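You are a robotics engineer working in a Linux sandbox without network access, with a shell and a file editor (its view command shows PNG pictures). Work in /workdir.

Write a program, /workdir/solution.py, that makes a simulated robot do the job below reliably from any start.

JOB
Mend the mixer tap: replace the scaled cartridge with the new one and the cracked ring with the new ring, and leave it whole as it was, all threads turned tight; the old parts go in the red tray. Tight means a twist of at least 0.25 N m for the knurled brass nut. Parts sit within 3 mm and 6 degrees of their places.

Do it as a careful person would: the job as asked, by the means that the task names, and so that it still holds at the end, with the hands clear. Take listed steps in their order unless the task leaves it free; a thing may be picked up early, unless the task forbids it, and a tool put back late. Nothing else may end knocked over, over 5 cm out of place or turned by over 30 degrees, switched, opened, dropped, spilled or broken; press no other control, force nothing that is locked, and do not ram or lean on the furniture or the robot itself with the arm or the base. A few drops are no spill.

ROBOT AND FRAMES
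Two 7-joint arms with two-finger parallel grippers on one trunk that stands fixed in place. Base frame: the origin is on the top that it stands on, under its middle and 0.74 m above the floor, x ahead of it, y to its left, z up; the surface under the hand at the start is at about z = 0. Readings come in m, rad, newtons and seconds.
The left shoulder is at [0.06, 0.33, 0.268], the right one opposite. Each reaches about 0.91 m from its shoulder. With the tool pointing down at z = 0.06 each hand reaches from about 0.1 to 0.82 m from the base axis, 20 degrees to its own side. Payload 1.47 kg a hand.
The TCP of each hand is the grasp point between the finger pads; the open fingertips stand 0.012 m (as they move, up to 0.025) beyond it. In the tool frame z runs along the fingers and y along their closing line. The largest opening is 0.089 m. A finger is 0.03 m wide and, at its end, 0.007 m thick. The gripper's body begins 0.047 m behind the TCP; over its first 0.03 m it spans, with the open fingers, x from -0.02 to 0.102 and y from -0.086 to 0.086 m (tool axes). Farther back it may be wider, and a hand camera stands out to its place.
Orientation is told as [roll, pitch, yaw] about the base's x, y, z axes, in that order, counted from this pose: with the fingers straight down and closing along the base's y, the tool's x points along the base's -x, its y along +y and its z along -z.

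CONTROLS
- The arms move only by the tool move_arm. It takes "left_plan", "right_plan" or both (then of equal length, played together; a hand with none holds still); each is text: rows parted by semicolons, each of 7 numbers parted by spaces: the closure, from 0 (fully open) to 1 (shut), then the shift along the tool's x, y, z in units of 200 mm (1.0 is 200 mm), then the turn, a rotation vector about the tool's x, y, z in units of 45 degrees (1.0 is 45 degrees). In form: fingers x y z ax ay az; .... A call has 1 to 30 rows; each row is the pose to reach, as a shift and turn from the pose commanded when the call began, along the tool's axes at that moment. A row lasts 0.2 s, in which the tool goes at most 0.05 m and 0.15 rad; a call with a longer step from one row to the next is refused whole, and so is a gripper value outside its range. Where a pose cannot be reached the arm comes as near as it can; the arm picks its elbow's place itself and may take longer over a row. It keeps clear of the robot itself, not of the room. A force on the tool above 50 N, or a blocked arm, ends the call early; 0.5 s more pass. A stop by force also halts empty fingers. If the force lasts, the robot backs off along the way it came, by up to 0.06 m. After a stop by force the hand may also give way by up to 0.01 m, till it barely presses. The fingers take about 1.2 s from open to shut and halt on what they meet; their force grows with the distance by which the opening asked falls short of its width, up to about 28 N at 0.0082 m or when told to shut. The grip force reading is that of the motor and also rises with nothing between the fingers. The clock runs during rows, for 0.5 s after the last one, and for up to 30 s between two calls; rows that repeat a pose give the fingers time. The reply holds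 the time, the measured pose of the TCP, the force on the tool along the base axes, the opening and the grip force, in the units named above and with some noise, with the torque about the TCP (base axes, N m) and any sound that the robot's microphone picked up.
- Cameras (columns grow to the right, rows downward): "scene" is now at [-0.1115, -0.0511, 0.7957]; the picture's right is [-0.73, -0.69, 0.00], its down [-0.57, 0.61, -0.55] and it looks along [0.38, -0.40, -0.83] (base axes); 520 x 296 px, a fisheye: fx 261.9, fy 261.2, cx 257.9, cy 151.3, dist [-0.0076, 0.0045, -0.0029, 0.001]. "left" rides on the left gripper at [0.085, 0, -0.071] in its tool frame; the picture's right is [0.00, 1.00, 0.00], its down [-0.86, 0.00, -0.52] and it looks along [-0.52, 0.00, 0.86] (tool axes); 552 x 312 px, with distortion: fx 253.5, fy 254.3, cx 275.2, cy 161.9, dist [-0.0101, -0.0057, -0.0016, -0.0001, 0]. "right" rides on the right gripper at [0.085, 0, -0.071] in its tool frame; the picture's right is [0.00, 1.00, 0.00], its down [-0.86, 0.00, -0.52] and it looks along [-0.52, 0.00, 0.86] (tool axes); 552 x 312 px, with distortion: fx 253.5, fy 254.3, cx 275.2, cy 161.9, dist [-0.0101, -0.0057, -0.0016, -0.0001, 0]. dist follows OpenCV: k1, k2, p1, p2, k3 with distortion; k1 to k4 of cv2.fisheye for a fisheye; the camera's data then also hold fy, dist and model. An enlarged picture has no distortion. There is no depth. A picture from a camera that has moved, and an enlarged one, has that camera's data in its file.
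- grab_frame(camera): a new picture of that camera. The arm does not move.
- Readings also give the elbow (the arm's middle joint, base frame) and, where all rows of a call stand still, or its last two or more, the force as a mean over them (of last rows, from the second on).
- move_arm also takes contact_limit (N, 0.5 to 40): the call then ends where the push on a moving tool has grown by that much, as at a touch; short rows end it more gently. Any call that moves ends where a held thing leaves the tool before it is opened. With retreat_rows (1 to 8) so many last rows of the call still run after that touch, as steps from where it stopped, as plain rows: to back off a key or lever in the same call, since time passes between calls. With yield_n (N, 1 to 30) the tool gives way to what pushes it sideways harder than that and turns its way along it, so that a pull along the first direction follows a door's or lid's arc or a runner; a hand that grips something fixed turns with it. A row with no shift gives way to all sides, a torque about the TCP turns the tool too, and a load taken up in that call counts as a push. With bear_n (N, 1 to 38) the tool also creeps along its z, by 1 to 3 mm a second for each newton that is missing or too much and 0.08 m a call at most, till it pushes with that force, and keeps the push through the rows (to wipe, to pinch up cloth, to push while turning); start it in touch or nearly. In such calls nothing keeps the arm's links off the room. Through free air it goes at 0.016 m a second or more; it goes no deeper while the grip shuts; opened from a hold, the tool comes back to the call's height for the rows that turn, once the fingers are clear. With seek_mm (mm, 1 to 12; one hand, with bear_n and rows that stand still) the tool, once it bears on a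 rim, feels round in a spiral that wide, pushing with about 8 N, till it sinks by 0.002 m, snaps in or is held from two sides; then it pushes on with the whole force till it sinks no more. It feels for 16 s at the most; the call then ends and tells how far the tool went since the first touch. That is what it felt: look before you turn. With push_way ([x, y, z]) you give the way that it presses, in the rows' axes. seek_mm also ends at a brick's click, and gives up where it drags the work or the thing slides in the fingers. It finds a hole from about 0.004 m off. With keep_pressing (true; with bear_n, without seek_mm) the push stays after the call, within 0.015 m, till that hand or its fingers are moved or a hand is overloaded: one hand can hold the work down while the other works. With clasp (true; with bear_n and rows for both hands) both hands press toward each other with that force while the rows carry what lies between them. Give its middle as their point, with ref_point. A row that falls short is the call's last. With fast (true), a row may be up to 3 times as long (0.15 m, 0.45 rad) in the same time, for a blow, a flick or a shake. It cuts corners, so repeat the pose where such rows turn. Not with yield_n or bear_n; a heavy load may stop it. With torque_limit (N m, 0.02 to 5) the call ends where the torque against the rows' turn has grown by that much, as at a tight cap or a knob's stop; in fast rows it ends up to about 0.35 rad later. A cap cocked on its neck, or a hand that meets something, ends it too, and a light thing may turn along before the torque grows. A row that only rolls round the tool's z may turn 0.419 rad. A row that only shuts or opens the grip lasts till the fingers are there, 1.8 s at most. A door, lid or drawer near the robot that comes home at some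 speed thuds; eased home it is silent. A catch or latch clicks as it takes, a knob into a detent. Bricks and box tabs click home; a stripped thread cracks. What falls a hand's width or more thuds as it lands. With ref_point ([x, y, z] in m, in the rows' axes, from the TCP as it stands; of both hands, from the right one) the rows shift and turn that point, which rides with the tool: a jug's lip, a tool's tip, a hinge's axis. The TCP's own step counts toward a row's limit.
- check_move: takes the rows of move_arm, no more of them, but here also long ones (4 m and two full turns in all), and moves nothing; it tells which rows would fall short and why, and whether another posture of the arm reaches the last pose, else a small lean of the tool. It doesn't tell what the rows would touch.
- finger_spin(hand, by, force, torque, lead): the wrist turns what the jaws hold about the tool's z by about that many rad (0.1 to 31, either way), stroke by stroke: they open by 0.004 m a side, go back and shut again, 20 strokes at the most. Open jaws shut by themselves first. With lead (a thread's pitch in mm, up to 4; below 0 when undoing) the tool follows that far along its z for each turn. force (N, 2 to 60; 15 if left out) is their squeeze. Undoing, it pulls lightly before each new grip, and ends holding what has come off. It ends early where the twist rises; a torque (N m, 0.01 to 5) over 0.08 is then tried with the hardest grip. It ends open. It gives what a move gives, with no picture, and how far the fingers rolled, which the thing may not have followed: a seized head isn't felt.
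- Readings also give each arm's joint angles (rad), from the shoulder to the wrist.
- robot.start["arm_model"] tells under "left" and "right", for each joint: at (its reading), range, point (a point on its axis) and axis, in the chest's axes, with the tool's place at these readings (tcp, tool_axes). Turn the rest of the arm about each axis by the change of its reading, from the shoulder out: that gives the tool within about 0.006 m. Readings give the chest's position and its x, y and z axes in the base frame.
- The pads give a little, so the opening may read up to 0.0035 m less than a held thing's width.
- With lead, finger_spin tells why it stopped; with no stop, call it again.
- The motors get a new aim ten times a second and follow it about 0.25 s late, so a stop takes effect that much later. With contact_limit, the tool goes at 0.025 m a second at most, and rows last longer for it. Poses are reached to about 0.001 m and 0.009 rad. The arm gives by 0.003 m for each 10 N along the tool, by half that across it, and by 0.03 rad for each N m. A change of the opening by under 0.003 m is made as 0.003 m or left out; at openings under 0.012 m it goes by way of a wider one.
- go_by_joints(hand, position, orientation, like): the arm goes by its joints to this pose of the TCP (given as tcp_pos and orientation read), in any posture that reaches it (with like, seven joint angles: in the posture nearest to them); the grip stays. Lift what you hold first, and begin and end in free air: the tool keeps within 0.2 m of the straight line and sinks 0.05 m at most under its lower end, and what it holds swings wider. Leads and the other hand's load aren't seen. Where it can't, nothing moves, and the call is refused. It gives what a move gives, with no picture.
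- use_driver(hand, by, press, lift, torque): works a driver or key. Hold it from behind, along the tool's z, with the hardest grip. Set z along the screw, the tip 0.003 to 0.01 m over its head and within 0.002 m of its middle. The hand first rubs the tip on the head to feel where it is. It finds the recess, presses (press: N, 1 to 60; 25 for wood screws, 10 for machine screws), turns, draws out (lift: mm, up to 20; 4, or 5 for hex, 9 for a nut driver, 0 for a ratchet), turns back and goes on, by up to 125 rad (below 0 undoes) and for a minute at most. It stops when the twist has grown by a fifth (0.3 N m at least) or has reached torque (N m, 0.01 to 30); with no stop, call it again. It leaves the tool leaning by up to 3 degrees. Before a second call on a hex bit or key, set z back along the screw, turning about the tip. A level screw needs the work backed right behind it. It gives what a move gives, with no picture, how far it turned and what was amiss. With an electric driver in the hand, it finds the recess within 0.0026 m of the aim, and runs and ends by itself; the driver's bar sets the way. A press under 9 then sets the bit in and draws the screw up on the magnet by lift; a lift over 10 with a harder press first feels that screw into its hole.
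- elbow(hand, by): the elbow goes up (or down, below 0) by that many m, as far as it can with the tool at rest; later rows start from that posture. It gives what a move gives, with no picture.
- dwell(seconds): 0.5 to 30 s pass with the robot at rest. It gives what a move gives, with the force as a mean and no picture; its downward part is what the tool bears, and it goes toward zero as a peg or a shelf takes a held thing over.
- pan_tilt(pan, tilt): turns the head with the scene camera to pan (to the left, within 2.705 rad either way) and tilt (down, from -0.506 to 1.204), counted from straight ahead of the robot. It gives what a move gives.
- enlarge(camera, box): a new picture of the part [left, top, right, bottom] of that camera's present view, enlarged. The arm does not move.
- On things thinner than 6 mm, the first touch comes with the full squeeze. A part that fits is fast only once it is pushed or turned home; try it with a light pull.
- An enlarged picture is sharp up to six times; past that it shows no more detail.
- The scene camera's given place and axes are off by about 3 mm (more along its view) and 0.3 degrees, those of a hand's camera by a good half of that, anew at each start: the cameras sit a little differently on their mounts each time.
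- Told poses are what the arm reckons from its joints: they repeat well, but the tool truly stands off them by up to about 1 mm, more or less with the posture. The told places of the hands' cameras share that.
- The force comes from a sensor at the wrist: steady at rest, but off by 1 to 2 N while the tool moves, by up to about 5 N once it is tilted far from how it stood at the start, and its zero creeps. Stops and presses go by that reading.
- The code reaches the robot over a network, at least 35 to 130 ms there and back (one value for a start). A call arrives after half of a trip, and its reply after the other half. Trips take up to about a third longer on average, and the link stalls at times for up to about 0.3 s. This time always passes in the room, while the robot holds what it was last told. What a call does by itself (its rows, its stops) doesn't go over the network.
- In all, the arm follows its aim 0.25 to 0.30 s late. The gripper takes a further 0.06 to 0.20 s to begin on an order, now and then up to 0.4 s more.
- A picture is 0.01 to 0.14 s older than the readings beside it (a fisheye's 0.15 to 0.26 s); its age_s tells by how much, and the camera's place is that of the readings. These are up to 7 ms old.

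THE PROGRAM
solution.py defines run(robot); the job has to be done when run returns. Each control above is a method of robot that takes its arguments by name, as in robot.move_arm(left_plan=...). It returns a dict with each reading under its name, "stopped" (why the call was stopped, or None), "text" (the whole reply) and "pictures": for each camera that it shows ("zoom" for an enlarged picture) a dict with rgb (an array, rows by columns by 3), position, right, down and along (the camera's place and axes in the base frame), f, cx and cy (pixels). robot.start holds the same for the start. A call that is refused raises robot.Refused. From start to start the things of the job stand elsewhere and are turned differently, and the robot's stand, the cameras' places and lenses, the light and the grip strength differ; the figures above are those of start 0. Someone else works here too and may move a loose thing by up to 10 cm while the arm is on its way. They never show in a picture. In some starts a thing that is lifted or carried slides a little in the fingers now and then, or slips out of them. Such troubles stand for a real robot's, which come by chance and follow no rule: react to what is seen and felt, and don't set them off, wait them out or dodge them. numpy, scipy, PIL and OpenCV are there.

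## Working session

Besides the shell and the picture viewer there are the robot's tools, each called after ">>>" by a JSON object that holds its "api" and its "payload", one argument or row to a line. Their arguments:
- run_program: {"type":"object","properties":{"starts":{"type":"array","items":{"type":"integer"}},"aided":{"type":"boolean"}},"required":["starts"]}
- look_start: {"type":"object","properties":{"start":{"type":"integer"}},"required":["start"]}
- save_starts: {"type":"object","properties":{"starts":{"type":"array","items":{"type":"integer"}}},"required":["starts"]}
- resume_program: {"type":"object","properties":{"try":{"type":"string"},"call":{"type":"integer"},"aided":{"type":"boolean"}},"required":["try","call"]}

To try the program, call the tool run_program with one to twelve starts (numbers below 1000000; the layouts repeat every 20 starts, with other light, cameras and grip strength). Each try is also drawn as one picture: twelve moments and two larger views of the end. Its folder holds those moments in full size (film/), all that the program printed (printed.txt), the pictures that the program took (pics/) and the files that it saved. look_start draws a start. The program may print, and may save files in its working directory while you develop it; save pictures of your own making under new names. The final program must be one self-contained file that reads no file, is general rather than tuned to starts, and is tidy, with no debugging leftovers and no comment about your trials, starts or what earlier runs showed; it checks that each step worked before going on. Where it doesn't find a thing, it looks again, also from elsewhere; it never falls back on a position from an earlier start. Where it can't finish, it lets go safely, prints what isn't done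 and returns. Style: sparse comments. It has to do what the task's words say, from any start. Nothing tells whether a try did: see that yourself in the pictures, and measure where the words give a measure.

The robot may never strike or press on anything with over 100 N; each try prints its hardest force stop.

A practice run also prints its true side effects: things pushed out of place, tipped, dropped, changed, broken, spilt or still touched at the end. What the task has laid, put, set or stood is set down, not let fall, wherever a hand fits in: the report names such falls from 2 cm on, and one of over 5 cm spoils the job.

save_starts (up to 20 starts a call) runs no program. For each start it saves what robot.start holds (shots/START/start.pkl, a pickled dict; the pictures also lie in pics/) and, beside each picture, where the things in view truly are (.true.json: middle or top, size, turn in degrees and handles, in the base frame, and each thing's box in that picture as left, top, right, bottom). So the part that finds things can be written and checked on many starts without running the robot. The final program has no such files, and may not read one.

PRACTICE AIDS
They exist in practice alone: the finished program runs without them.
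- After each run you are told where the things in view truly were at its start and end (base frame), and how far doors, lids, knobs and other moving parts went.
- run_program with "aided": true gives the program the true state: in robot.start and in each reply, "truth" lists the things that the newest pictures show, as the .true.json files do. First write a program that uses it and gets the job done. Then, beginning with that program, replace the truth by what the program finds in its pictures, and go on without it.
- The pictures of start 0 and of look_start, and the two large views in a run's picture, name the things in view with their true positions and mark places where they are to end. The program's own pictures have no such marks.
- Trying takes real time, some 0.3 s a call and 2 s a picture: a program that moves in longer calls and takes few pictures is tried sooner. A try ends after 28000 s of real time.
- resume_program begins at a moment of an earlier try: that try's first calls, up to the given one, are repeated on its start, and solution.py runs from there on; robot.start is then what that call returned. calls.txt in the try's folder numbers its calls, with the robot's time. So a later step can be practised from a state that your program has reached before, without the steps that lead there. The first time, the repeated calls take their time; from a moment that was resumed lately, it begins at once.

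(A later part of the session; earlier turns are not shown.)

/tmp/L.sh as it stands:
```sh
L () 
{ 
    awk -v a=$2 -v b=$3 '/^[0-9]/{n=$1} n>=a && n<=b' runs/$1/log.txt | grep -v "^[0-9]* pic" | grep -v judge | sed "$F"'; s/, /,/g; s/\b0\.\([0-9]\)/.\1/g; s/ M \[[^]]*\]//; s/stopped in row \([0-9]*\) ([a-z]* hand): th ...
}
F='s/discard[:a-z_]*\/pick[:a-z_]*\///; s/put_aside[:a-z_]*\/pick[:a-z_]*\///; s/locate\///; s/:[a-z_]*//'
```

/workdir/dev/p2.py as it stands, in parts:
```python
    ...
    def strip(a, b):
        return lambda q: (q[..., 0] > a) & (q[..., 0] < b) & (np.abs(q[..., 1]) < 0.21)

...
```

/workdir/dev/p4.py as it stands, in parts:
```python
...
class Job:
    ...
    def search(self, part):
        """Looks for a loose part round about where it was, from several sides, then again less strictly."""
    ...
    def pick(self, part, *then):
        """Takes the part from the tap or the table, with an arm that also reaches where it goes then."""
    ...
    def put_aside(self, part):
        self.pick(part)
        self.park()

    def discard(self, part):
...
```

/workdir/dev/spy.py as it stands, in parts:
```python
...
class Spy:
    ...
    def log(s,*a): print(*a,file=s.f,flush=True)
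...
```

```bash
cd /workdir && . /tmp/L.sh; F="$F"'; s/<lambda>\///; s/search\/look_out\///; s/knurled brass //; s/chrome //'; L 028_start17 868 930 | grep -v "travel" | cut -c1-170
```

```text
 FOUND (315.0 529.2 .0 y149.6 s0.41 t90) {'name' 'nut','centre': [.316,.529,.023],'size': [.046,.046,.026],'yaw': 61.0,'tilt': 89,'foot_top_z': [-.009
875 1894.6 topple l cl [.3437,.5128,.0631] [.005,.0,2.614] F [-.6,.0,.4] g .0 20 stops so far: 7,the hardest at 82 N
876 1898.9 topple l cl [.302,.5367,.0711] [.004,.0,2.614] F [.3,-.4,-.1] g .0 20 stops so far: 7,the hardest at 82 N
 TRUTH nut [.28,.549,.024] 71.0 83 [-.009,.057]
 TRUTH cover [.247,.557,.026] 57.0 90 [-.005,.058]
877 1899.9 topple l [.3018,.5364,.1314] [.002,.0,2.614] F [.7,-.4,-.1] g .0 20 stops so far: 7,the hardest at 82 N
 TRUTH nut [.283,.551,.023] 61.0 90 [-.009,.056]
 FOUND (282.7 551.6 .0 y150.8 s0.43 t90) {'name' 'nut','centre': [.283,.551,.023],'size': [.046,.046,.026],'yaw': 61.0,'tilt': 90,'foot_top_z': [-.009
900 1944.0 topple l cl [.312,.5354,.0634] [-.005,.002,2.634] F [-.2,-.2,-.3] g .0 20 stops so far: 7,the hardest at 82 N
901 1948.3 topple l cl [.2697,.5596,.0714] [-.005,.002,2.634] F [.3,-.5,-.1] g .0 20 stops so far: 7,the hardest at 82 N
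 TRUTH nut [.246,.569,.024] 72.0 83 [-.009,.057]
 TRUTH cover [.213,.576,.026] 59.0 90 [-.005,.058]
902 1949.4 topple l [.2696,.5595,.1314] [-.007,.003,2.634] F [-.1,.0,-.6] g .0 20 stops so far: 7,the hardest at 82 N
 TRUTH nut [.251,.573,.023] 62.0 90 [-.009,.056]
 FOUND (250.0 572.9 .0 y151.6 s0.43 t90) {'name' 'nut','centre': [.251,.573,.023],'size': [.046,.046,.026],'yaw': 62.0,'tilt': 90,'foot_top_z': [-.009
926 1996.2 topple l cl [.2793,.5568,.0632] [.004,.002,2.644] F [.0,-.1,-.3] g .0 23 stops so far: 7,the hardest at 82 N
927 2000.5 topple l cl [.2374,.5801,.0703] [.002,.002,2.644] F [.3,.0,-.6] g .0 23 stops so far: 7,the hardest at 82 N
 TRUTH nut [.215,.592,.024] 67.0 83 [-.009,.057]
 TRUTH cover [.18,.595,.026] 59.0 90 [-.005,.058]
928 2001.6 topple l [.2364,.5794,.1307] [-.004,-.001,2.644] F [.2,-.2,-.6] g .0 23 stops so far: 7,the hardest at 82 N
 TRUTH nut [.216,.589,.023] 62.0 90 [-.009,.055]
```

```bash
cd /workdir && cat > dev/fd.py <<'E'
import sys,re,glob,ast
import numpy as np
for r in sorted(sum([glob.glob('/workdir/runs/%s'%p) for p in sys.argv[2:]],[])):
    out=[]
    for l in open(r+'/log.txt'):
        if l[:1].isdigit(): n=l.split()[0]
        if 'FOUND' in l and sys.argv[1] in l:
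            m=re.search(r'\((\S+) (\S+) (\S+) y(\S+) s([\d.-]+)(?: t(\S+))?\) (.*)',l);t=ast.literal_eval(m.group(7))
            out.append('%s:(%.0f,%.0f)y%.0f t%s s%s|y%.0f t%d'%(n,float(m.group(1)),float(m.group(2)),float(m.group(4)),m.group(6),m.group(5)[1:],t['yaw'],t['tilt']))
    print(r[-7:],' '.join(out[:12]))
E
python3 dev/fd.py "brass nut" "028_start1[678]"; grep -m1 "FOUND.*brass" runs/028_start17/log.txt
```

```text
start16 1981:(311,-178)y-14 t157 s.39|y33 t161 2036:(309,-177)y-4 t157 s.45|y33 t161 2127:(310,-179)y13 t157 s.51|y33 t161 2197:(404,-108)y0 t180 s.62|y-151 t180 2231:(336,-497)y90 t90 s.53|y0 t90 2256:(335,-473)y90 t90 s.53|y0 t90 2281:(335,-448)y90 t90 s.54|y0 t90 2308:(335,-437)y90 t90 s.53|y0 t90
start17 840:(181,47)y0 t180 s.62|y-44 t180 873:(315,529)y150 t90 s.41|y61 t89 898:(283,552)y151 t90 s.43|y61 t90 924:(250,573)y152 t90 s.43|y62 t90 950:(216,589)y152 t90 s.41|y62 t90 974:(183,605)y-28 t90 s.26|y63 t90 1004:(348,457)y0 tNone s.65|y77 t0 1025:(439,424)y0 t180 s.58|y14 t180 1058:(308,517)y149 t90 s.43|y-120 t90 1083:(284,532)y149 t90 s.42|y-121 t90 1109:(260,546)y148 t90 s.44|y-121 t90 1135:(235,561)y148 t90 s.43|y-122 t90
start18 1172:(313,117)y0 tNone s.68|y-36 t0 1239:(148,-13)y0 t180 s.68|y-78 t180 1265:(343,-72)y0 t180 s.70|y-18 t180 1299:(348,34)y60 t90 s.46|y-30 t90 1324:(360,54)y60 t90 s.46|y-30 t90 1341:(346,33)y0 t180 s.68|y-22 t180 1375:(347,35)y60 t90 s.47|y150 t90 1400:(357,47)y60 t90 s.47|y150 t90 1425:(366,62)y60 t90 s.47|y150 t90
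      FOUND (181.2 47.2 0.0 y0.0 s0.62 t180) {'name': 'knurled brass nut', 'centre': [0.182, 0.047, 0.013], 'size': [0.046, 0.046, 0.026], 'yaw': -44.0, 'tilt': 180, 'foot_top_z': [0.0, 0.026]}
```

```bash
cd /workdir && cat > /tmp/L.sh <<'E'
F='s/discard[:a-z_]*\/pick[:a-z_]*\///; s/put_aside[:a-z_]*\/pick[:a-z_]*\///; s/locate\///; s/:[a-z_]*//; s/<lambda>\///; s/search\/look_out\///; s/knurled brass //; s/chrome //; s/stops so far.*//; s/{.name.*//; s/the commanded pose is now.*//'
L () { awk -v a=$2 -v b=$3 '/^[0-9]/{n=$1} n>=a && n<=b' /workdir/runs/$1/log.txt | grep -v "^[0-9]* pic" | grep -v judge | sed "$F"'; s/, /,/g; s/\b0\.\([0-9]\)/.\1/g; s/ M \[[^]]*\]//; s/stopped in row \([0-9]*\) ([a-z]* hand): the force on the tool changed.*/CONTACT\1/; s/{.contact_limit.*}/cl/; s/   */ /g' | cut -c1-${4:-150}; }
E
cp /tmp/L.sh dev/L.sh; . dev/L.sh; L 028_start17 124 146 220; grep -n "hardest" runs/028_start17/log.txt | grep "stopped in" | cut -c1-330 | head -8
```

```text
124 210.9 confirm/travel l [.2376,.118,.1999] [.001,-.002,2.098] F [.0,-.3,.1] g .0889 0
 find_dots (237.7 118.0 16.0 y-27.2 s1.00) -> (233.0 115.1 16.0 y-27.6 s1.00)
 FOUND (233.0 115.1 16.0 y-27.6 s1.00) 
126 213.3 rescue/travel l [.233,.115,.2] [.0,.0,2.658] F [-.3,.1,.4] g .0581 0
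127 214.8 rescue/travel l [.2332,.115,.2601] [.0,.0,2.655] F [.0,.0,.2] g .0581 0
128 215.8 rescue l [.2332,.115,.26] [.0,.0,2.655] F [.2,.3,.4] g .0581 0
129 221.2 rescue l cl [.2332,.1148,.1517] [-.002,.0,2.656] F [-.4,.2,1.7] g .0581 0 CONTACT12
130 222.7 rescue l [.2331,.116,.2599] [.0,.0,2.656] F [.3,.2,.1] g .0581 0
131 227.4 rescue/travel l [.2328,.1158,.2603] [-.002,.002,.044] F [.3,-.1,.3] g .0581 0
132 228.8 rescue/travel l [.2332,.1147,.2599] [-.002,.002,-.48] F [.4,.2,.3] g .0581 0
133 230.1 rescue/travel l [.2331,.1147,.2599] [-.002,.003,-.478] F [.2,.0,.3] g .0581 0
134 231.2 rescue l [.233,.1146,.2599] [.004,-.003,-.487] F [.3,-.4,.1] g .0581 0
135 236.6 rescue l cl [.2335,.1156,.1514] [.007,-.003,-.485] F [-.1,.5,1.6] g .0581 0 CONTACT12
136 238.1 rescue l [.233,.1153,.2603] [.004,-.005,-.487] F [.0,-.2,.1] g .0581 0
137 242.7 rescue/travel l [.2648,.0991,.2598] [.005,.001,2.141] F [-.2,-.2,-.1] g .0581 0
138 244.2 rescue/travel l [.2704,.0954,.2601] [.005,.0,2.662] F [.2,-.6,.0] g .0581 0
139 245.5 rescue/travel l [.2703,.0955,.26] [.005,.002,2.66] F [.1,-.7,.1] g .0581 0
140 247.3 rescue l [.2702,.0957,.2604] [.002,-.647,2.66] F [-.2,.1,-.3] g .0581 0
141 253.0 rescue l cl [.2706,.0956,.1455] [.0,-.646,2.658] F [.5,-.8,.1] g .0581 0 CONTACT13
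142 254.7 rescue l [.2707,.0952,.2602] [.0,-.649,2.658] F [.4,-.1,-.5] g .0581 0
143 256.9 travel l [.2335,.1154,.2602] [.0,-.007,2.25] F [.0,-.3,.2] g .0889 0
144 258.2 travel l [.2328,.115,.2349] [.003,-.002,2.25] F [.1,.0,.4] g .0889 0
 find_dots (230.0 118.4 .0 y0.0 s0.00) -> (229.3 118.9 .0 y-27.6 s1.00)
495:364 806.3 pick/reach_round:lever/travel l   [0.2361, 0.106, 0.1165] [-0.087, 0.044, 2.677] F [-5.0, -7.1, 1.1] M [0.17, -0.05, 0.0] g 0.071 0 stops so far: 1, the hardest at 74 N stopped in row 3 (left hand): the force on the tool passed its limit at 74 N (the readings are from after the stop); the commanded pose is now the 
500:367 809.0 pick/reach_round:lever/travel l   [0.2361, 0.1134, 0.1223] [-0.01, 0.023, 2.66] F [-4.4, -3.8, 3.4] M [0.02, -0.05, 0.05] g 0.0628 0 stops so far: 2, the hardest at 74 N stopped in row 3 (left hand): the force on the tool passed its limit at 61 N (the readings are from after the stop); the commanded pose is now the
505:370 811.6 pick/reach_round:lever/travel l   [0.235, 0.1091, 0.1214] [-0.019, 0.021, 2.662] F [-5.1, -5.9, 1.1] M [0.09, -0.04, 0.0] g 0.0651 0 stops so far: 3, the hardest at 74 N stopped in row 3 (left hand): the force on the tool passed its limit at 60 N (the readings are from after the stop); the commanded pose is now the
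510:373 814.5 pick/reach_round:lever/travel l   [0.2358, 0.1089, 0.1187] [-0.031, 0.033, 2.668] F [-5.3, -5.6, 2.7] M [0.2, -0.05, 0.08] g 0.071 0 stops so far: 4, the hardest at 82 N stopped in row 3 (left hand): the force on the tool passed its limit at 82 N (the readings are from after the stop); the commanded pose is now the
515:376 817.1 pick/reach_round:lever/travel l   [0.2351, 0.1085, 0.1196] [-0.026, 0.028, 2.665] F [-5.1, -6.4, 1.6] M [0.18, -0.1, 0.01] g 0.0706 0 heard: snap stops so far: 5, the hardest at 82 N stopped in row 3 (left hand): the force on the tool passed its limit at 62 N (the readings are from after the stop); the commanded po
520:379 819.8 pick/reach_round:lever/travel l   [0.2359, 0.1121, 0.1206] [-0.039, 0.038, 2.67] F [-4.0, -6.0, 0.6] M [0.18, -0.02, 0.01] g 0.064 0 stops so far: 6, the hardest at 82 N stopped in row 3 (left hand): the force on the tool passed its limit at 76 N (the readings are from after the stop); the commanded pose is now the
525:382 822.5 pick/reach_round:lever/travel l   [0.235, 0.1108, 0.1221] [-0.007, 0.026, 2.667] F [-4.0, -3.4, 2.2] M [-0.03, -0.05, 0.02] g 0.0628 0 stops so far: 7, the hardest at 82 N stopped in row 3 (left hand): the force on the tool passed its limit at 63 N (the readings are from after the stop); the commanded pose is now t
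823:565 1214.0 locate/rescue:cover l  {'contact_limit': 3} [0.2962, 0.5276, 0.028] [-0.005, 0.918, 2.612] F [-0.2, 0.5, 1.3] M [0.01, 0.1, 0.0] g 0.0526 26 stops so far: 7, the hardest at 82 N stopped in row 18 (left hand): the force on the tool changed by as much as was asked; the commanded pose now lies on the row's line, as f
```

```bash
cd /workdir && . dev/L.sh; L 028_start16 122 141 170; echo; L 028_start19 141 160 230
```

```text
 FOUND (270.8 -130.7 .0 y149.3 s0.43 t180) 
123 233.3 rescue/travel r [.3158,-.157,.2001] [.0,-.003,2.608] F [-.1,.5,-.2] g .0576 0
124 234.8 rescue/travel r [.3158,-.1577,.2596] [.0,-.003,2.611] F [-.3,.5,-.3] g .0576 0
125 236.6 rescue r [.3163,-.1578,.2601] [-.002,-.648,2.607] F [.3,1.3,-.4] g .0576 0
126 244.1 rescue r cl [.3163,-.1571,.0949] [.0,-.646,2.608] F [.3,1.2,-.4] g .0576 0 CONTACT18
127 245.9 rescue r [.3153,-.1578,.2608] [-.002,-.644,2.609] F [.4,1.1,-.5] g .0576 0
128 250.5 rescue/travel r [.2852,-.1392,.2602] [.0,-.196,-1.511] F [-.3,-.1,-.3] g .0576 0
129 252.9 rescue/travel r [.2706,-.1306,.2606] [-.004,.003,-.532] F [-.2,.2,-.1] g .0576 0
130 254.1 rescue/travel r [.2707,-.1307,.2606] [-.004,.003,-.534] F [-.1,.0,-.1] g .0576 0
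131 255.1 rescue r [.2707,-.1307,.2606] [-.004,.003,-.534] F [-.3,.0,.0] g .0576 0
132 265.2 rescue r cl [.2719,-.1308,.0258] [.003,.003,-.536] F [-.2,.1,.2] g .0576 0
133 267.2 rescue r [.272,-.1309,.0258] [.003,.002,-.536] F [-.6,-.1,.8] g .038 27
134 269.1 rescue r [.2703,-.1306,.2594] [.002,.002,-.536] F [-.4,.2,-.9] g .038 27
 TRUTH lever [.301,-.148,.245] -29.0 177 [.227,.262]
135 270.3 rescue/travel r [.2476,-.1198,.2596] [.002,-.004,-.525] F [-.3,.1,-.5] g .038 26
 TRUTH lever [.279,-.137,.245] -28.0 176 [.228,.262]
136 271.9 rescue r [.2481,-.1203,.09] [.002,-.004,-.527] F [-.4,.1,-.6] g .038 28
 TRUTH lever [.279,-.137,.075] -28.0 176 [.058,.093]
137 276.2 rescue r cl [.2486,-.12,.0258] [.002,-.004,-.527] F [-.6,-.4,1.7] g .038 27 CONTACT19
 TRUTH lever [.28,-.137,.011] -28.0 177 [-.006,.028]
138 277.4 rescue r [.2486,-.12,.0257] [.002,-.004,-.527] F [-.2,-.1,.1] g .058 0
139 279.2 rescue r [.2484,-.12,.1261] [.003,-.004,-.527] F [-.2,.0,-.5] g .058 0
140 280.4 rescue r [.2478,-.1198,.2595] [.003,-.004,-.527] F [-.3,-.1,-.1] g .058 0
141 283.8 travel r [.2481,-.1199,.2598] [.0,-.002,-2.305] F [-.3,.0,.0] g .0888 0

 FOUND (223.8 120.6 .0 y-151.0 s0.38 t180) 
142 256.5 rescue/travel l [.2696,.1462,.2594] [.0,-.002,-2.639] F [-.3,.3,-.8] g .058 0
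143 258.3 rescue l [.2693,.1459,.2602] [.005,-.651,-2.637] F [-1.1,.5,-1.5] g .058 0
144 268.8 rescue l cl [.2323,.1252,.0301] [.004,-.649,-2.637] F [-1.2,.8,-1.8] g .058 0
145 270.7 rescue l [.2323,.1253,.0301] [.004,-.649,-2.637] F [-1.0,.8,-1.8] g .038 27
146 272.7 rescue l [.2509,.1358,.2604] [.004,-.649,-2.637] F [-1.0,.1,-2.5] g .038 27
 TRUTH lever [.274,.148,.242] 28.0 177 [.224,.259]
147 275.4 rescue/travel l [.2607,-.168,.2599] [.002,-.653,-3.138] F [-.9,-.1,-2.5] g .038 27
 TRUTH lever [.287,-.168,.241] -1.0 177 [.224,.258]
148 277.4 rescue/travel l [.2606,-.168,.2599] [.002,-.653,-3.138] F [-.9,-.1,-2.6] g .038 28
149 280.4 rescue l [.2598,-.1684,.1348] [-.002,.778,3.142] F [1.0,.2,-.6] g .038 27 left hand out of reach,approached as far as the arm can: row 12 (row 12: the arm would meet the other arm; short by .011 m and .122 rad)
 TRUTH lever [.282,-.169,.158] -9.0 95 [.103,.213]
 RAISE Miss the left hand cannot reach [ .26 -.17 .09] rescue
150 281.2 pull_off l [.26,-.1686,.1369] [.0,.778,-3.141] F [.9,.3,-.6] g .038 26
 TRUTH lever [.282,-.169,.16] -9.0 95 [.105,.216]
151 282.0 pull_off l [.2601,-.1685,.1388] [-.002,.778,-3.141] F [1.0,.3,-.6] g .038 27
 TRUTH lever [.282,-.169,.162] -9.0 95 [.107,.217]
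152 283.1 park/set_down/travel l [.2601,-.1681,.2001] [-.004,.778,3.14] F [1.2,.7,-.9] g .038 27
 TRUTH lever [.282,-.169,.223] -10.0 95 [.168,.279]
153 285.6 park/set_down/travel l [.2363,.0848,.1999] [-.002,-.002,-2.62] F [-.3,.3,-1.4] g .038 27
 TRUTH lever [.265,.1,.201] 29.0 140 [.155,.247]
154 287.4 park/set_down/travel l [.2369,.0843,.0562] [.0,.002,-2.62] F [-.4,.6,-1.5] g .038 27
 TRUTH lever [.265,.1,.057] 29.0 139 [.011,.103]
 fit lever_outline (236.9 84.3 26.2 y-150.1 s0.00) -> (232.9 83.6 26.2 y-152.5 s0.08)
 fit lever_outline (236.9 84.3 20.2 y-152.5 s0.00) -> (240.6 86.4 23.5 y-152.5 s0.10)
156 289.8 park/set_down l cl [.237,.0837,.0399] [-.002,.002,-2.62] F [-.3,.3,-.5] g .038 27 CONTACT6
 TRUTH lever [.265,.099,.041] 29.0 140 [-.005,.087]
157 291.0 park/set_down/let_go l [.237,.0837,.0399] [-.002,.002,-2.62] F [-.3,.2,-.6] g .06 0
 TRUTH lever [.279,.106,.011] 32.0 177 [-.006,.028]
158 292.4 park/set_down l [.2363,.0838,.1151] [.0,.002,-2.62] F [-.4,.1,-.9] g .06 0
 find_dots (237.0 83.7 .0 y-150.0 s0.00) -> None
 RAISE Miss the lever does not stand where it was put park/set_down
160 293.4 travel l [.236,.0847,.2002] [.002,.002,-2.622] F [-.5,.5,-.5] g .06 0
```

```bash
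cd /workdir && cat > dev/near.py <<'E'
import sys,re
import numpy as np
r,a,b,x,y,rad=sys.argv[1],*map(float,sys.argv[2:7])
out=[];n=0;tag=''
for l in open('/workdir/runs/%s/log.txt'%r):
    if l[:1].isdigit(): n=int(l.split()[0]);tag=l
    if a<=n<=b and l.strip().startswith('judge'):
        m=re.findall(r'\((\S+) (\S+) (\S+) y(\S+) s([\d.-]+)(?: t(\S+))?\)',l)
        g,p=m
        if np.hypot(float(p[0])-x,float(p[1])-y)<rad: out.append('%d%s:t%s y%.0f %s>%s'%(n,'C' if 'confirm' in tag else '',p[5] or 0,float(p[3]),g[4].replace('0.','.'),p[4].replace('0.','.')))
print(r,' | '.join(out[:int(sys.argv[7]) if len(sys.argv)>7 else 26]))
E
python3 dev/near.py 028_start13 82 353 212 -21 50; python3 dev/near.py 028_start15 104 281 0 0 1; grep -m1 "FOUND.*lever" runs/028_start15/log.txt | cut -c1-200;  grep -m1 "FOUND.*cover" runs/028_start1[4679]/log.txt | cut -c1-200; for s in 13 14 15 16 17 19; do grep -B3 "RAISE Slipped" runs/028_start$s/log.txt | grep "^[0-9]" | awk '{print $1,$5,$6,$7}' | head -5 | tr '\n' ';'; echo; done
```

```text
028_start13 101:t90 y-57 .14>-.01 | 104:t-90 y-49 .14>-.14 | 141:t90 y85 .10>-.03 | 144:t-90 y92 .10>-.09 | 204:t180 y-142 .16>.15 | 207:t90 y77 .19>-.02 | 210:t-90 y-42 .19>.16
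028_start15 
      FOUND (214.6 126.9 0.0 y-72.4 s1.00) {'name': 'chrome lever', 'centre': [0.225, 0.093, 0.014], 'size': [0.108, 0.038, 0.028], 'yaw': -72.0, 'tilt': 0, 'foot_top_z': [0.0, 0.028]}
runs/028_start14/log.txt:      FOUND (452.4 -583.3 0.0 y-93.3 s0.28 t90) {'name': 'chrome cover', 'centre': [0.452, -0.585, 0.027], 'size': [0.054, 0.054, 0.036], 'yaw': -3.0, 'tilt': 90, 'foot_top_z'
runs/028_start16/log.txt:      FOUND (355.5 -59.9 0.0 y0.0 s0.21 t180) {'name': 'chrome cover', 'centre': [0.352, -0.062, 0.027], 'size': [0.054, 0.054, 0.036], 'yaw': -73.0, 'tilt': 90, 'foot_top_z':
runs/028_start17/log.txt:      FOUND (192.5 -109.8 0.0 y0.0 s0.41 t180) {'name': 'chrome cover', 'centre': [0.193, -0.11, 0.018], 'size': [0.054, 0.054, 0.036], 'yaw': -166.0, 'tilt': 180, 'foot_top_z
runs/028_start19/log.txt:      FOUND (367.5 314.6 4.0 y-176.1 s0.20 t90) {'name': 'chrome cover', 'centre': [0.362, 0.315, 0.031], 'size': [0.054, 0.054, 0.036], 'yaw': 94.0, 'tilt': 90, 'foot_top_z':
81 [0.3928, 0.0018, 0.1998];639 [0.3186, 0.1299, 0.1995];
69 [0.3078, -0.2034, 0.0565];87 [0.3321, -0.3603, 0.1996];107 [0.4175, -0.3486, 0.1996];135 [0.3161, -0.2968, 0.2003];167 [0.2465, -0.2907, 0.03];
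68 [0.2122, 0.12, 0.0559];84 [0.2143, 0.1269, 0.0281];85 [0.2149, 0.1268, 0.1995];103 [0.2651, 0.0342, 0.1963];299 [0.1078, 0.0048, 0.0298];
67 [0.2645, -0.1458, 0.1999];381 [0.2961, -0.1194, 0.0594];1954 [0.2959, -0.1199, 0.2007];2324 [0.2716, -0.2032, 0.1982];2444 [0.2637, -0.2491, 0.2389];
66 [0.1757, 0.0473, 0.0557];85 [0.228, 0.122, 0.196];394 [0.2212, 0.0991, 0.1991];826 [0.2018, 0.0748, 0.2];990 [0.284, 0.5276, 0.2597];
71 [0.2601, 0.1321, 0.0567];89 [0.2438, 0.1171, 0.0286];90 [0.2441, 0.1183, 0.2003];397 [0.364, 0.0872, 0.2002];820 [0.2716, 0.1433, 0.0565];
```

```bash
cd /workdir && python3 dev/near.py 028_start14 258 429 452 -585 22; python3 dev/near.py 028_start16 382 659 352 -62 22 40; python3 dev/near.py 028_start17 395 555 193 -110 22;python3 dev/near.py 028_start19 398 544 362 315 22; grep "FOUND.*lever" runs/028_start15/log.txt | sed -n 2p | cut -c1-180; python3 dev/near.py 028_start15 104 281 120 10 60;  python3 dev/near.py 028_start12 219 263 330 330 90; python3 dev/near.py 028_start13 82 640 212 -21 60 50; . dev/L.sh; L 028_start13 636 646 200
```

```text
028_start14 414:t0 y0 .10>.11 | 416:t180 y0 .14>.08 | 421:t90 y-93 .17>.36 | 426C:t90 y-94 .36>.28
028_start16 387:t0 y0 .12>.09 | 392:t180 y0 .07>.06 | 397:t90 y17 .08>.15 | 409:t0 y0 .14>.10 | 412:t180 y0 .13>.12 | 422C:t90 y84 .29>-.03 | 426:t22 y124 .20>.23 | 429:t157 y-98 .16>.23 | 434C:t22 y103 .23>.06 | 435C:t157 y-96 .23>.08 | 439:t0 y0 .15>.19 | 442:t180 y0 .14>.20 | 447:t90 y14 .17>.13 | 452:t22 y65 .17>.23 | 455:t157 y148 .17>.18 | 460C:t22 y51 .23>.13 | 465:t0 y0 .12>.14 | 468:t180 y0 .13>.17 | 473:t90 y107 .16>.22 | 478C:t90 y104 .22>.13 | 482:t22 y-33 .23>.16 | 485:t157 y162 .23>.22 | 491C:t157 y157 .22>.10 | 587:t0 y0 .12>.08 | 613:t0 y0 .14>.09 | 616:t180 y0 .13>.13 | 621:t90 y100 .18>.18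 | 626C:t90 y104 .18>.03 | 630:t22 y117 .20>.19 | 640C:t22 y108 .19>.05 | 650:t0 y0 .13>.20 | 654:t180 y0 .13>.22 | 658C:t180 y0 .22>.21 | 659C:t0 y0 .20>.14
028_start17 546:t0 y0 .20>.30 | 549:t180 y0 .24>.38 | 554C:t180 y0 .38>.42 | 555C:t0 y0 .30>.30
028_start19 502:t0 y0 .15>.13 | 504:t0 y0 .07>.01 | 505:t180 y0 .13>.15 | 510:t90 y108 .16>.22 | 515C:t90 y95 .22>.10 | 519:t22 y-93 .19>.15 | 521:t22 y23 .12>.17 | 522:t157 y-131 .15>.16 | 528:t0 y0 .17>.18 | 531:t180 y0 .16>.17 | 536:t90 y-176 .17>.39 | 541C:t90 y-177 .39>.16
      FOUND (219.1 168.5 0.0 y-62.2 s1.00) {'name': 'chrome lever', 'centre': [0.235, 0.137, 0.014], 'size': [0.108, 0.038, 0.028], 'yaw': -62.0, 'tilt': 0, 'foot_top_z': [0.0, 0.0
028_start15 115:t180 y-25 .14>.18 | 116:t180 y-28 .12>.05 | 118:t90 y69 .16>-.21 | 121:t-90 y71 .16>.21 | 126C:t-90 y70 .21>.21 | 158:t180 y-22 .11>.06 | 161:t90 y49 .16>.05 | 164:t-90 y70 .16>.05 | 194:t180 y-30 .13>.05 | 195:t180 y-11 .07>.07 | 197:t90 y74 .10>.25 | 200:t-90 y67 .10>.16 | 205C:t90 y76 .25>-.03 | 232:t180 y-31 .12>.05 | 233:t180 y-26 .08>.09 | 234:t90 y76 .18>.26 | 237:t-90 y72 .18>.33 | 242C:t-90 y72 .33>.19 | 243C:t90 y75 .26>.22 | 268:t180 y-12 .15>.16 | 269:t180 y-28 .14>.02 | 271:t90 y71 .16>-.16 | 272:t90 y79 .14>.17 | 274:t-90 y71 .16>.22 | 275:t-90 y74 .14>-.05 | 279C:t-90 y70 .22>.22
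028_start12 227:t180 y7 .10>.14 | 228:t180 y11 .10>-.00 | 230:t90 y91 .16>.28 | 231:t90 y141 .09>.01 | 233:t-90 y104 .16>-.18 | 234:t-90 y167 .09>.00 | 238C:t90 y100 .28>.08 | 248:t180 y4 .24>.33 | 249:t180 y58 .14>.15 | 250:t180 y167 .09>-.07 | 251:t90 y83 .17>.05 | 252:t90 y97 .15>.20 | 253:t90 y178 .13>.19 | 254:t-90 y-16 .17>.08 | 255:t-90 y103 .15>-.16 | 256:t-90 y-168 .13>.09 | 259C:t180 y3 .33>.10 | 262C:t90 y96 .20>.31 | 263C:t90 y-174 .19>-.12
028_start13 101:t90 y-57 .14>-.01 | 104:t-90 y-49 .14>-.14 | 141:t90 y85 .10>-.03 | 144:t-90 y92 .10>-.09 | 204:t180 y-142 .16>.15 | 207:t90 y77 .19>-.02 | 210:t-90 y-42 .19>.16 | 463:t180 y53 .14>-.03 | 469:t-90 y-50 .15>-.06 | 600:t180 y56 .14>.03 | 606:t-90 y-54 .16>-.06
636 1520.9 pick/pull_off l [.385,.0539,.127] [.0,.002,.698] F [3.4,-2.6,-13.5] g .0537 27
 TRUTH cover [.385,.053,.113] -140.0 0 [.095,.131]
637 1521.7 pick/pull_off l [.3855,.0531,.1338] [.002,.002,.696] F [-1.7,1.3,-1.6] g .0537 27 heard: pop
 TRUTH cover [.386,.053,.12] -140.0 0 [.102,.138]
638 1522.8 park/set_down/travel l [.3856,.0529,.2002] [.0,.002,.695] F [-.5,-.2,-.8] g .0537 28
 TRUTH cover [.385,.052,.186] -140.0 0 [.168,.204]
 TESTDROP cover 1
639 1525.1 park/set_down/travel l [.3186,.1299,.1995] [-.003,-.002,.565] F [-.5,-.5,.0] g .0657 0
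 RAISE Slipped it slipped out of the fingers park/set_down/travel
640 1526.1 l [.3186,.1299,.1995] [-.003,-.002,.565] F [-.4,-.4,.0] g .0735 0
641 1529.8 travel l [.3186,.1299,.1998] [-.002,.0,2.484] F [-.5,-.4,-.3] g .0885 0
642 1531.0 travel l [.3183,.13,.2356] [.0,.0,2.48] F [-.5,-.4,-.1] g .0885 0
```

```bash
cd /workdir && . dev/L.sh; grep -n "TRUTH red tray" runs/028_start14/log.txt | head -3; awk '/^[0-9]/{n=$1} /TRUTH red tray/{print n; exit}' runs/028_start14/log.txt; awk '/^[0-9]/{n=$1} /TRUTH mixer/{printf "%s %s%s%s %s; ",n,$5,$6,$7,$8}' runs/028_start14/log.txt; echo; L 028_start14 780 797 170
```

```text
1536:      TRUTH red tray [0.345, -0.642, 0.013] -84.0 0 [0.0, 0.025]
1539:      TRUTH red tray [0.343, -0.641, 0.242] -84.0 1 [0.228, 0.256]
1542:      TRUTH red tray [0.545, 0.012, 0.242] -60.0 1 [0.229, 0.256]
1001
65 [0.332,-0.379,0.054] -126.0; 1058 [0.321,-0.393,0.054] -126.0; 1081 [0.319,-0.393,0.054] -125.0; 
780 1464.9 confirm/travel r [.4405,-.2933,.1998] [.0,-.001,-1.648] F [.2,.4,.1] g .0889 0
 FOUND (441.3 -293.2 .0 y0.0 s0.61 t180) 
783 1469.8 rescue/travel r [.417,-.252,.1992] [.0,-.004,-1.044] F [.2,.5,.1] g .0655 0
784 1471.2 rescue/travel r [.4168,-.2511,.2599] [.0,-.004,-1.045] F [.2,.2,-.2] g .0655 0
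785 1473.0 rescue r [.4173,-.2511,.2598] [.002,-.649,-1.047] F [.0,.0,-.5] g .0655 0
786 1483.2 rescue r cl [.4345,-.2804,.0409] [.0,-.648,-1.045] F [-.2,.3,.1] g .0655 0 CONTACT25
787 1485.1 rescue r [.4346,-.2808,.0413] [-.003,-.651,-1.051] F [-.1,.2,-.8] g .046 27
 TRUTH nut [.442,-.293,.013] 100.0 180 [.0,.026]
 TRUTH cover [.395,-.199,.026] 31.0 90 [-.011,.064]
788 1487.0 rescue r [.4271,-.2703,.2595] [.0,-.646,-1.05] F [-.1,-.2,-1.6] g .046 27
 TRUTH nut [.434,-.282,.232] 100.0 180 [.218,.245]
789 1491.6 rescue/travel r [.4076,-.2253,.2606] [-.007,-.649,2.616] F [.1,.3,-.5] g .0455 27
 TRUTH nut [.396,-.218,.232] -47.0 179 [.218,.246]
790 1493.0 rescue/travel r [.4044,-.2164,.2603] [.0,-.647,2.091] F [.7,.6,-.4] g .0455 26
 TRUTH nut [.398,-.204,.232] -77.0 179 [.218,.245]
791 1494.2 rescue/travel r [.4044,-.2163,.2598] [.002,-.647,2.092] F [.6,.6,-.3] g .0455 27
792 1498.7 rescue r [.4034,-.2156,.0894] [.005,.918,2.1] F [-.2,-.1,-1.7] g .0455 27
 TRUTH nut [.418,-.24,.076] -147.0 91 [.047,.104]
793 1502.0 rescue r cl [.4033,-.2163,.0534] [.003,.918,2.1] F [-.3,.0,-2.0] g .0455 28 CONTACT11
 TRUTH nut [.418,-.241,.04] -147.0 91 [.011,.068]
 TRUTH cover [.393,-.199,.026] 31.0 90 [-.011,.064]
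794 1503.1 rescue r [.4033,-.2161,.0534] [.005,.918,2.1] F [-.6,-.3,-1.1] g .066 0
 TRUTH nut [.42,-.227,.023] 29.0 90 [-.004,.05]
 TRUTH cover [.394,-.198,.027] 30.0 90 [-.01,.064]
795 1505.1 rescue r [.3632,-.1475,.1144] [.003,.916,2.1] F [-.1,-.1,-1.0] g .066 0
 TRUTH nut [.406,-.235,.023] -151.0 90 [-.009,.055]
796 1507.2 rescue r [.3642,-.1468,.2592] [.004,.918,2.1] F [-.5,-.4,-1.0] g .066 0
797 1511.2 travel r [.404,-.2157,.2592] [-.004,.002,-2.826] F [.3,.0,.4] g .0889 0
```

```bash
cd /workdir; wc -l dev/p?.py; cat dev/p1.py
```

```text
  301 dev/p1.py
  264 dev/p2.py
  161 dev/p3.py
  753 dev/p4.py
   12 dev/p5.py
 1491 total
"""Mends the mixer tap: strips it, swaps the cartridge and the ring, and builds it up again."""
from contextlib import suppress
from dataclasses import dataclass
from itertools import product
from typing import Callable

import cv2
import numpy as np
from scipy import ndimage as ndi
from scipy.optimize import least_squares
from scipy.spatial.transform import Rotation

PI = np.pi
DOWN = np.diag([-1.0, 1.0, -1.0])
FULL_GAP = 0.0889
DOTS = 0.024


class Trouble(Exception):
    """The job cannot go on."""


class Miss(Trouble):
    """A step did not work, and may be tried again."""


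class Slipped(Miss):
    """The held part has left the fingers."""


# ---------------------------------------------------------------- geometry

def unit(angle):
    return np.array([np.cos(angle), np.sin(angle)])


def bearing(v):
    return np.arctan2(v[1], v[0])


def wrap(angle):
    return (angle + PI) % (2 * PI) - PI


def about_z(angle):
    return Rotation.from_euler("z", angle).as_matrix()


def turned(xy, angle):
    return about_z(angle)[:2, :2] @ xy


def whole(angle, sides):
    """The angle rounded to whole steps of a shape with so many sides."""
    return round(angle * sides / (2 * PI)) * 2 * PI / sides


def pointing_down(yaw, pitch=0.0):
    return Rotation.from_euler("yz", [pitch, yaw]).as_matrix() @ DOWN


def yaw_of(R):
    return np.arctan2(-R[0, 1], R[1, 1])


def grid(*axes):
    return np.stack(np.meshgrid(*axes, indexing="ij"), -1)


def steps(half, step):
    n = np.ceil(half / step - 1e-9)
    return np.arange(-n, n + 1) * step


# ---------------------------------------------------------------- pictures

class View:
    """A picture of a hand camera; `fix` corrects the camera's shift and turn on its mount."""

    def __init__(self, picture, fix=np.zeros(6)):
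        self.picture = picture
        axes = np.array([picture["right"], picture["down"], picture["along"]], float).T
        self.place = np.array(picture["position"], float) + axes @ fix[:3]
        self.axes = axes @ Rotation.from_rotvec(fix[3:]).as_matrix()
        self.f = np.array([picture["f"], picture.get("fy", picture["f"])])
        self.middle = np.array([picture["cx"], picture["cy"]])
        self.dist = np.array(picture.get("dist", np.zeros(5)), float)
        self._edges = None

    def distort(self, q):
        k1, k2, p1, p2, k3 = self.dist
        if not self.dist.any():
            return q
        x, y = q[..., 0], q[..., 1]
        r = np.minimum(x * x + y * y, 2.5)
        gain = 1 + r * (k1 + r * (k2 + r * k3))
        return np.stack([x * gain + 2 * p1 * x * y + p2 * (r + 2 * x * x),
                         y * gain + 2 * p2 * x * y + p1 * (r + 2 * y * y)], -1)

    def pixel(self, points):
        q = (np.asarray(points) - self.place) @ self.axes
        return self.distort(q[..., :2] / np.maximum(q[..., 2:], 1e-3)) * self.f + self.middle

    def point(self, pixel, z):
        """Where the pixel's ray meets the level z."""
        seen = (np.asarray(pixel, float) - self.middle) / self.f
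        q = seen.copy()
        for _ in range(4):
            q += seen - self.distort(q)
        ray = self.axes @ [*q, 1]
        return (self.place + ray * (z - self.place[2]) / ray[2])[:2]

    def sample(self, image, points):
        uv = self.pixel(points).astype(np.float32)
        inside = ((uv > 0) & (uv < np.array(image.shape[1::-1]) - 1)).all(-1)
        return cv2.remap(image, uv[..., 0], uv[..., 1], cv2.INTER_LINEAR), inside

    def level(self, image, xy, z):
        return self.sample(image, np.dstack([xy, np.full(xy.shape[:2], z)]))

    def log_rgb(self, blur):
        return cv2.GaussianBlur(np.log(self.picture["rgb"].astype(np.float32) + 20), (0, 0), blur)

    def fingers(self):
        """The pixels that the open fingers may cover."""
        rows, columns = self.picture["rgb"].shape[:2]
        q = (grid(np.arange(rows), np.arange(columns))[..., ::-1] - self.middle) / self.f
        x, y = np.abs(q[..., 0]), q[..., 1]
        return (y > 0.14) & (x > 0.33) & (x < 0.42 + y)

    def edges(self):
        """Thin edges as vectors of twice the gradient's angle, about 1 long where clear."""
        if self._edges is None:
            image = self.log_rgb(1.1)
            gx, gy = cv2.Sobel(image, -1, 1, 0), cv2.Sobel(image, -1, 0, 1)
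            xx, yy, xy = (gx * gx).sum(2), (gy * gy).sum(2), (gx * gy).sum(2)
            power = xx + yy
            ridge = (power / (cv2.dilate(power, np.ones((3, 3))) + 1e-9)) ** 1.5
            weight = ridge / (power + 6 * np.median(power) + 1e-4)
            self._edges = np.dstack([xx - yy, 2 * xy]) * weight[..., None]
        return self._edges


# Outlines are rows of a point (m) and a tangent, drawn in mm from the middle of a part's foot
# for a camera at `eye` in the part's frame.

def arc(r, z, middle=0.0, half=180, centre=(0, 0), squash=1.0):
    t = middle + np.radians(np.linspace(-half, half, max(5, int(half * r / 25))))
    points = np.c_[centre[0] + r * np.cos(t), centre[1] + squash * r * np.sin(t), 0 * t + z]
    return np.c_[points / 1000, -np.sin(t), squash * np.cos(t), 0 * t]


def line(a, b):
    way = np.subtract(b, a)
    points = np.linspace(a, b, max(4, int(np.linalg.norm(way) / 0.8)))
    return np.c_[points / 1000, np.tile(way / np.linalg.norm(way), (len(points), 1))]


def flanks(r, z0, z1, eye):
    spread = np.arccos(min(1.0, r / np.hypot(*eye[:2])))
    feet = [r * unit(bearing(eye) + side * spread) for side in (-1, 1)]
    return np.vstack([line([*foot, z0], [*foot, z1]) for foot in feet])


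def block(x0, x1, y0, y1, z0, z1, eye):
    corners = np.array([[x0, y0], [x1, y0], [x1, y1], [x0, y1]])
    lines = []
    for a, b in zip(corners, np.roll(corners, -1, 0)):
        lines.append(line([*a, z1], [*b, z1]))
        outward = unit(bearing(b - a) - PI / 2)
        if outward @ unit(bearing(eye[:2] - a)) > 0.25:
            lines += [line([*a, z0], [*b, z0]), line([*a, z0], [*a, z1]), line([*b, z0], [*b, z1])]
    return np.vstack(lines)


def lever_outline(eye):
    dots = [arc(5.65, 24, centre=(0, y), squash=0.485) for y in (-3.25, 3.25)]
    return np.vstack(2 * dots + [arc(19, 0, bearing(eye), 60), flanks(19, 2, 18, eye)])


def cover_outline(eye):
    return np.vstack([arc(9, 36), arc(9, 36), arc(27, 0, bearing(eye), 55), flanks(27, 2, 22, eye)])


def nut_outline(eye):
    near = bearing(eye)
    return np.vstack([arc(11, 26), arc(11, 26), arc(22.75, 25.6, near + PI, 110),
                      arc(23, 0.5, near, 55)])


def ring_outline(eye):
    near = bearing(eye)
    return np.vstack([arc(17, 8), arc(11.45, 8), arc(10.5, 7.05), arc(17, 0, near, 55)])


def neck_outline(eye):
    near = bearing(eye)
    return np.vstack([arc(9, 44, near, 70), arc(10, 43, near, 130), arc(10, 34, near, 80),
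                      arc(14.4, 34, near, 130)])


def barrel_outline(eye):
    return np.vstack([neck_outline(eye), flanks(15, 3, 32, eye), arc(15, 1.5, bearing(eye), 60)])


def shoulder_outline(eye):
    return np.vstack([arc(15, 33), arc(10, 43)])


def keys_outline(eye):
    lug = block(-3, 3, -18.3, -15, 23, 28.7, eye)
    return np.vstack([block(-4.5, 4.5, -4.5, 4.5, 44, 65.8, eye), lug, lug])


def stem_outline(eye):
    return np.vstack([neck_outline(eye), keys_outline(eye)])


def cartridge_outline(eye):
    return np.vstack([barrel_outline(eye), keys_outline(eye)])


def collar_outline(eye):
    near = bearing(eye)
    cheeks = [line([x, -14.9, 0], [x, -18.4, 0]) for x in (-4.1, 4.1)]
    return np.vstack(3 * cheeks + [arc(16.65, 0, PI / 2, 165), arc(18, 0, PI / 2, 165)])


def plate_outline(eye):
    return block(-45, 125, -60, 60, 0, 16, eye)


def lathe(profile, eye):
    """Edges and flanks of a turned shape, given as (r, z) from its foot round to its top."""
    (r, z), (dr, dz) = profile[:-1].T, np.diff(profile, axis=0).T
    seen = np.arccos(np.clip((r * dz + dr * (eye[2] - z)) / (dz * np.hypot(*eye[:2]) + 1e-9), -1, 1))
    halves = np.degrees(np.maximum(np.r_[0, seen], np.r_[seen, PI]))
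    rows = [arc(*corner, bearing(eye), half) for corner, half in zip(profile, halves) if corner[0] and half]
    for a, b, half in zip(profile, profile[1:], seen):
        ways = [unit(bearing(eye) + side * half) for side in (-1, 1) if 0 < half < PI]
        rows += [line([*a[0] * way, a[1]], [*b[0] * way, b[1]]) for way in ways]
    return np.vstack(rows)


def resting(profile, tilt, handle=False):
    """The outline of a turned shape whose top has tipped toward -x, from the floor under its middle."""
    profile, R = np.array(profile, float), Rotation.from_euler("y", -tilt).as_matrix()
    r, half = profile.max(0) * [1, 0.5]
    shift = [0, 0, r * abs(np.sin(tilt)) + half * abs(np.cos(tilt))] - half * R[:, 2]
    swung = about_z(PI / 2 * abs(np.sin(tilt)) + 0.12 * np.sin(tilt))
    bar = [line(swung @ [18, y, z], swung @ [89, y, z + 4]) for y in (-8, 8) for z in (18, 24) if handle]

    def outline(eye):
        rows = np.vstack([lathe(profile, (eye - shift) @ R), *bar])
        return np.c_[rows[:, :3] @ R.T + shift / 1000, rows[:, 3:] @ R.T]
    return outline


def support(view, field, outline, yaw, places):
    """How well edges bear out the outline at each of the places, from 0 to about 0.7."""
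    R = about_z(yaw)
    points, middle = outline[:, :3] @ R.T, places.mean(0)
    way = view.pixel(points + middle + 1e-4 * outline[:, 3:] @ R.T) - view.pixel(points + middle)
    along = unit(2 * bearing(way.T)).T
    scores = []
    for some in np.array_split(places, 1 + len(places) // 2000):
        found, inside = view.sample(field, some[:, None] + points)
        scores.append(-((found * along).sum(-1) * inside).mean(1))
    return np.concatenate(scores)


@dataclass(eq=False)
class Pose:
    place: np.ndarray
    yaw: float = 0.0
    score: float = 0.0
    tilt: float = 0.0

    @property
    def xy(self):
        return self.place[:2]


def fit(view, draw, guess, span, turn=0.0, step=0.0006):
    """The best pose of an outline within `span` and `turn` of the guess, coarse to fine."""
    place, yaw, span = np.array(guess.place, float), guess.yaw, np.array(span, float)
    pixels = view.f[0] / np.linalg.norm(place - view.place)
    lever = max(0.012, 0.6 * np.abs(draw(1000 * (view.place - place))[:, :2]).max())
    while True:
        blur = max(0.7, 0.5 * step * pixels)
        field = cv2.GaussianBlur(view.edges(), (0, 0), blur) * (1.25 * blur)
        places = place + grid(*[steps(half, step) for half in span]).reshape(-1, 3)
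        yaws, every = yaw + steps(turn, step / lever), max(1, int(step / 0.0008))
        scores = np.array([support(view, field, draw(1000 * (view.place - place) @ about_z(y))[::every], y, places)
                           for y in yaws])
        i, j = np.unravel_index(scores.argmax(), scores.shape)
        place, yaw = places[j], yaws[i]
        if step < 1e-4:
            return Pose(place, yaw, scores[i, j], guess.tilt)
        span, turn = np.minimum(span, 2.2 * step), min(turn, 1.5 * step / lever)
        step /= 2.6
```

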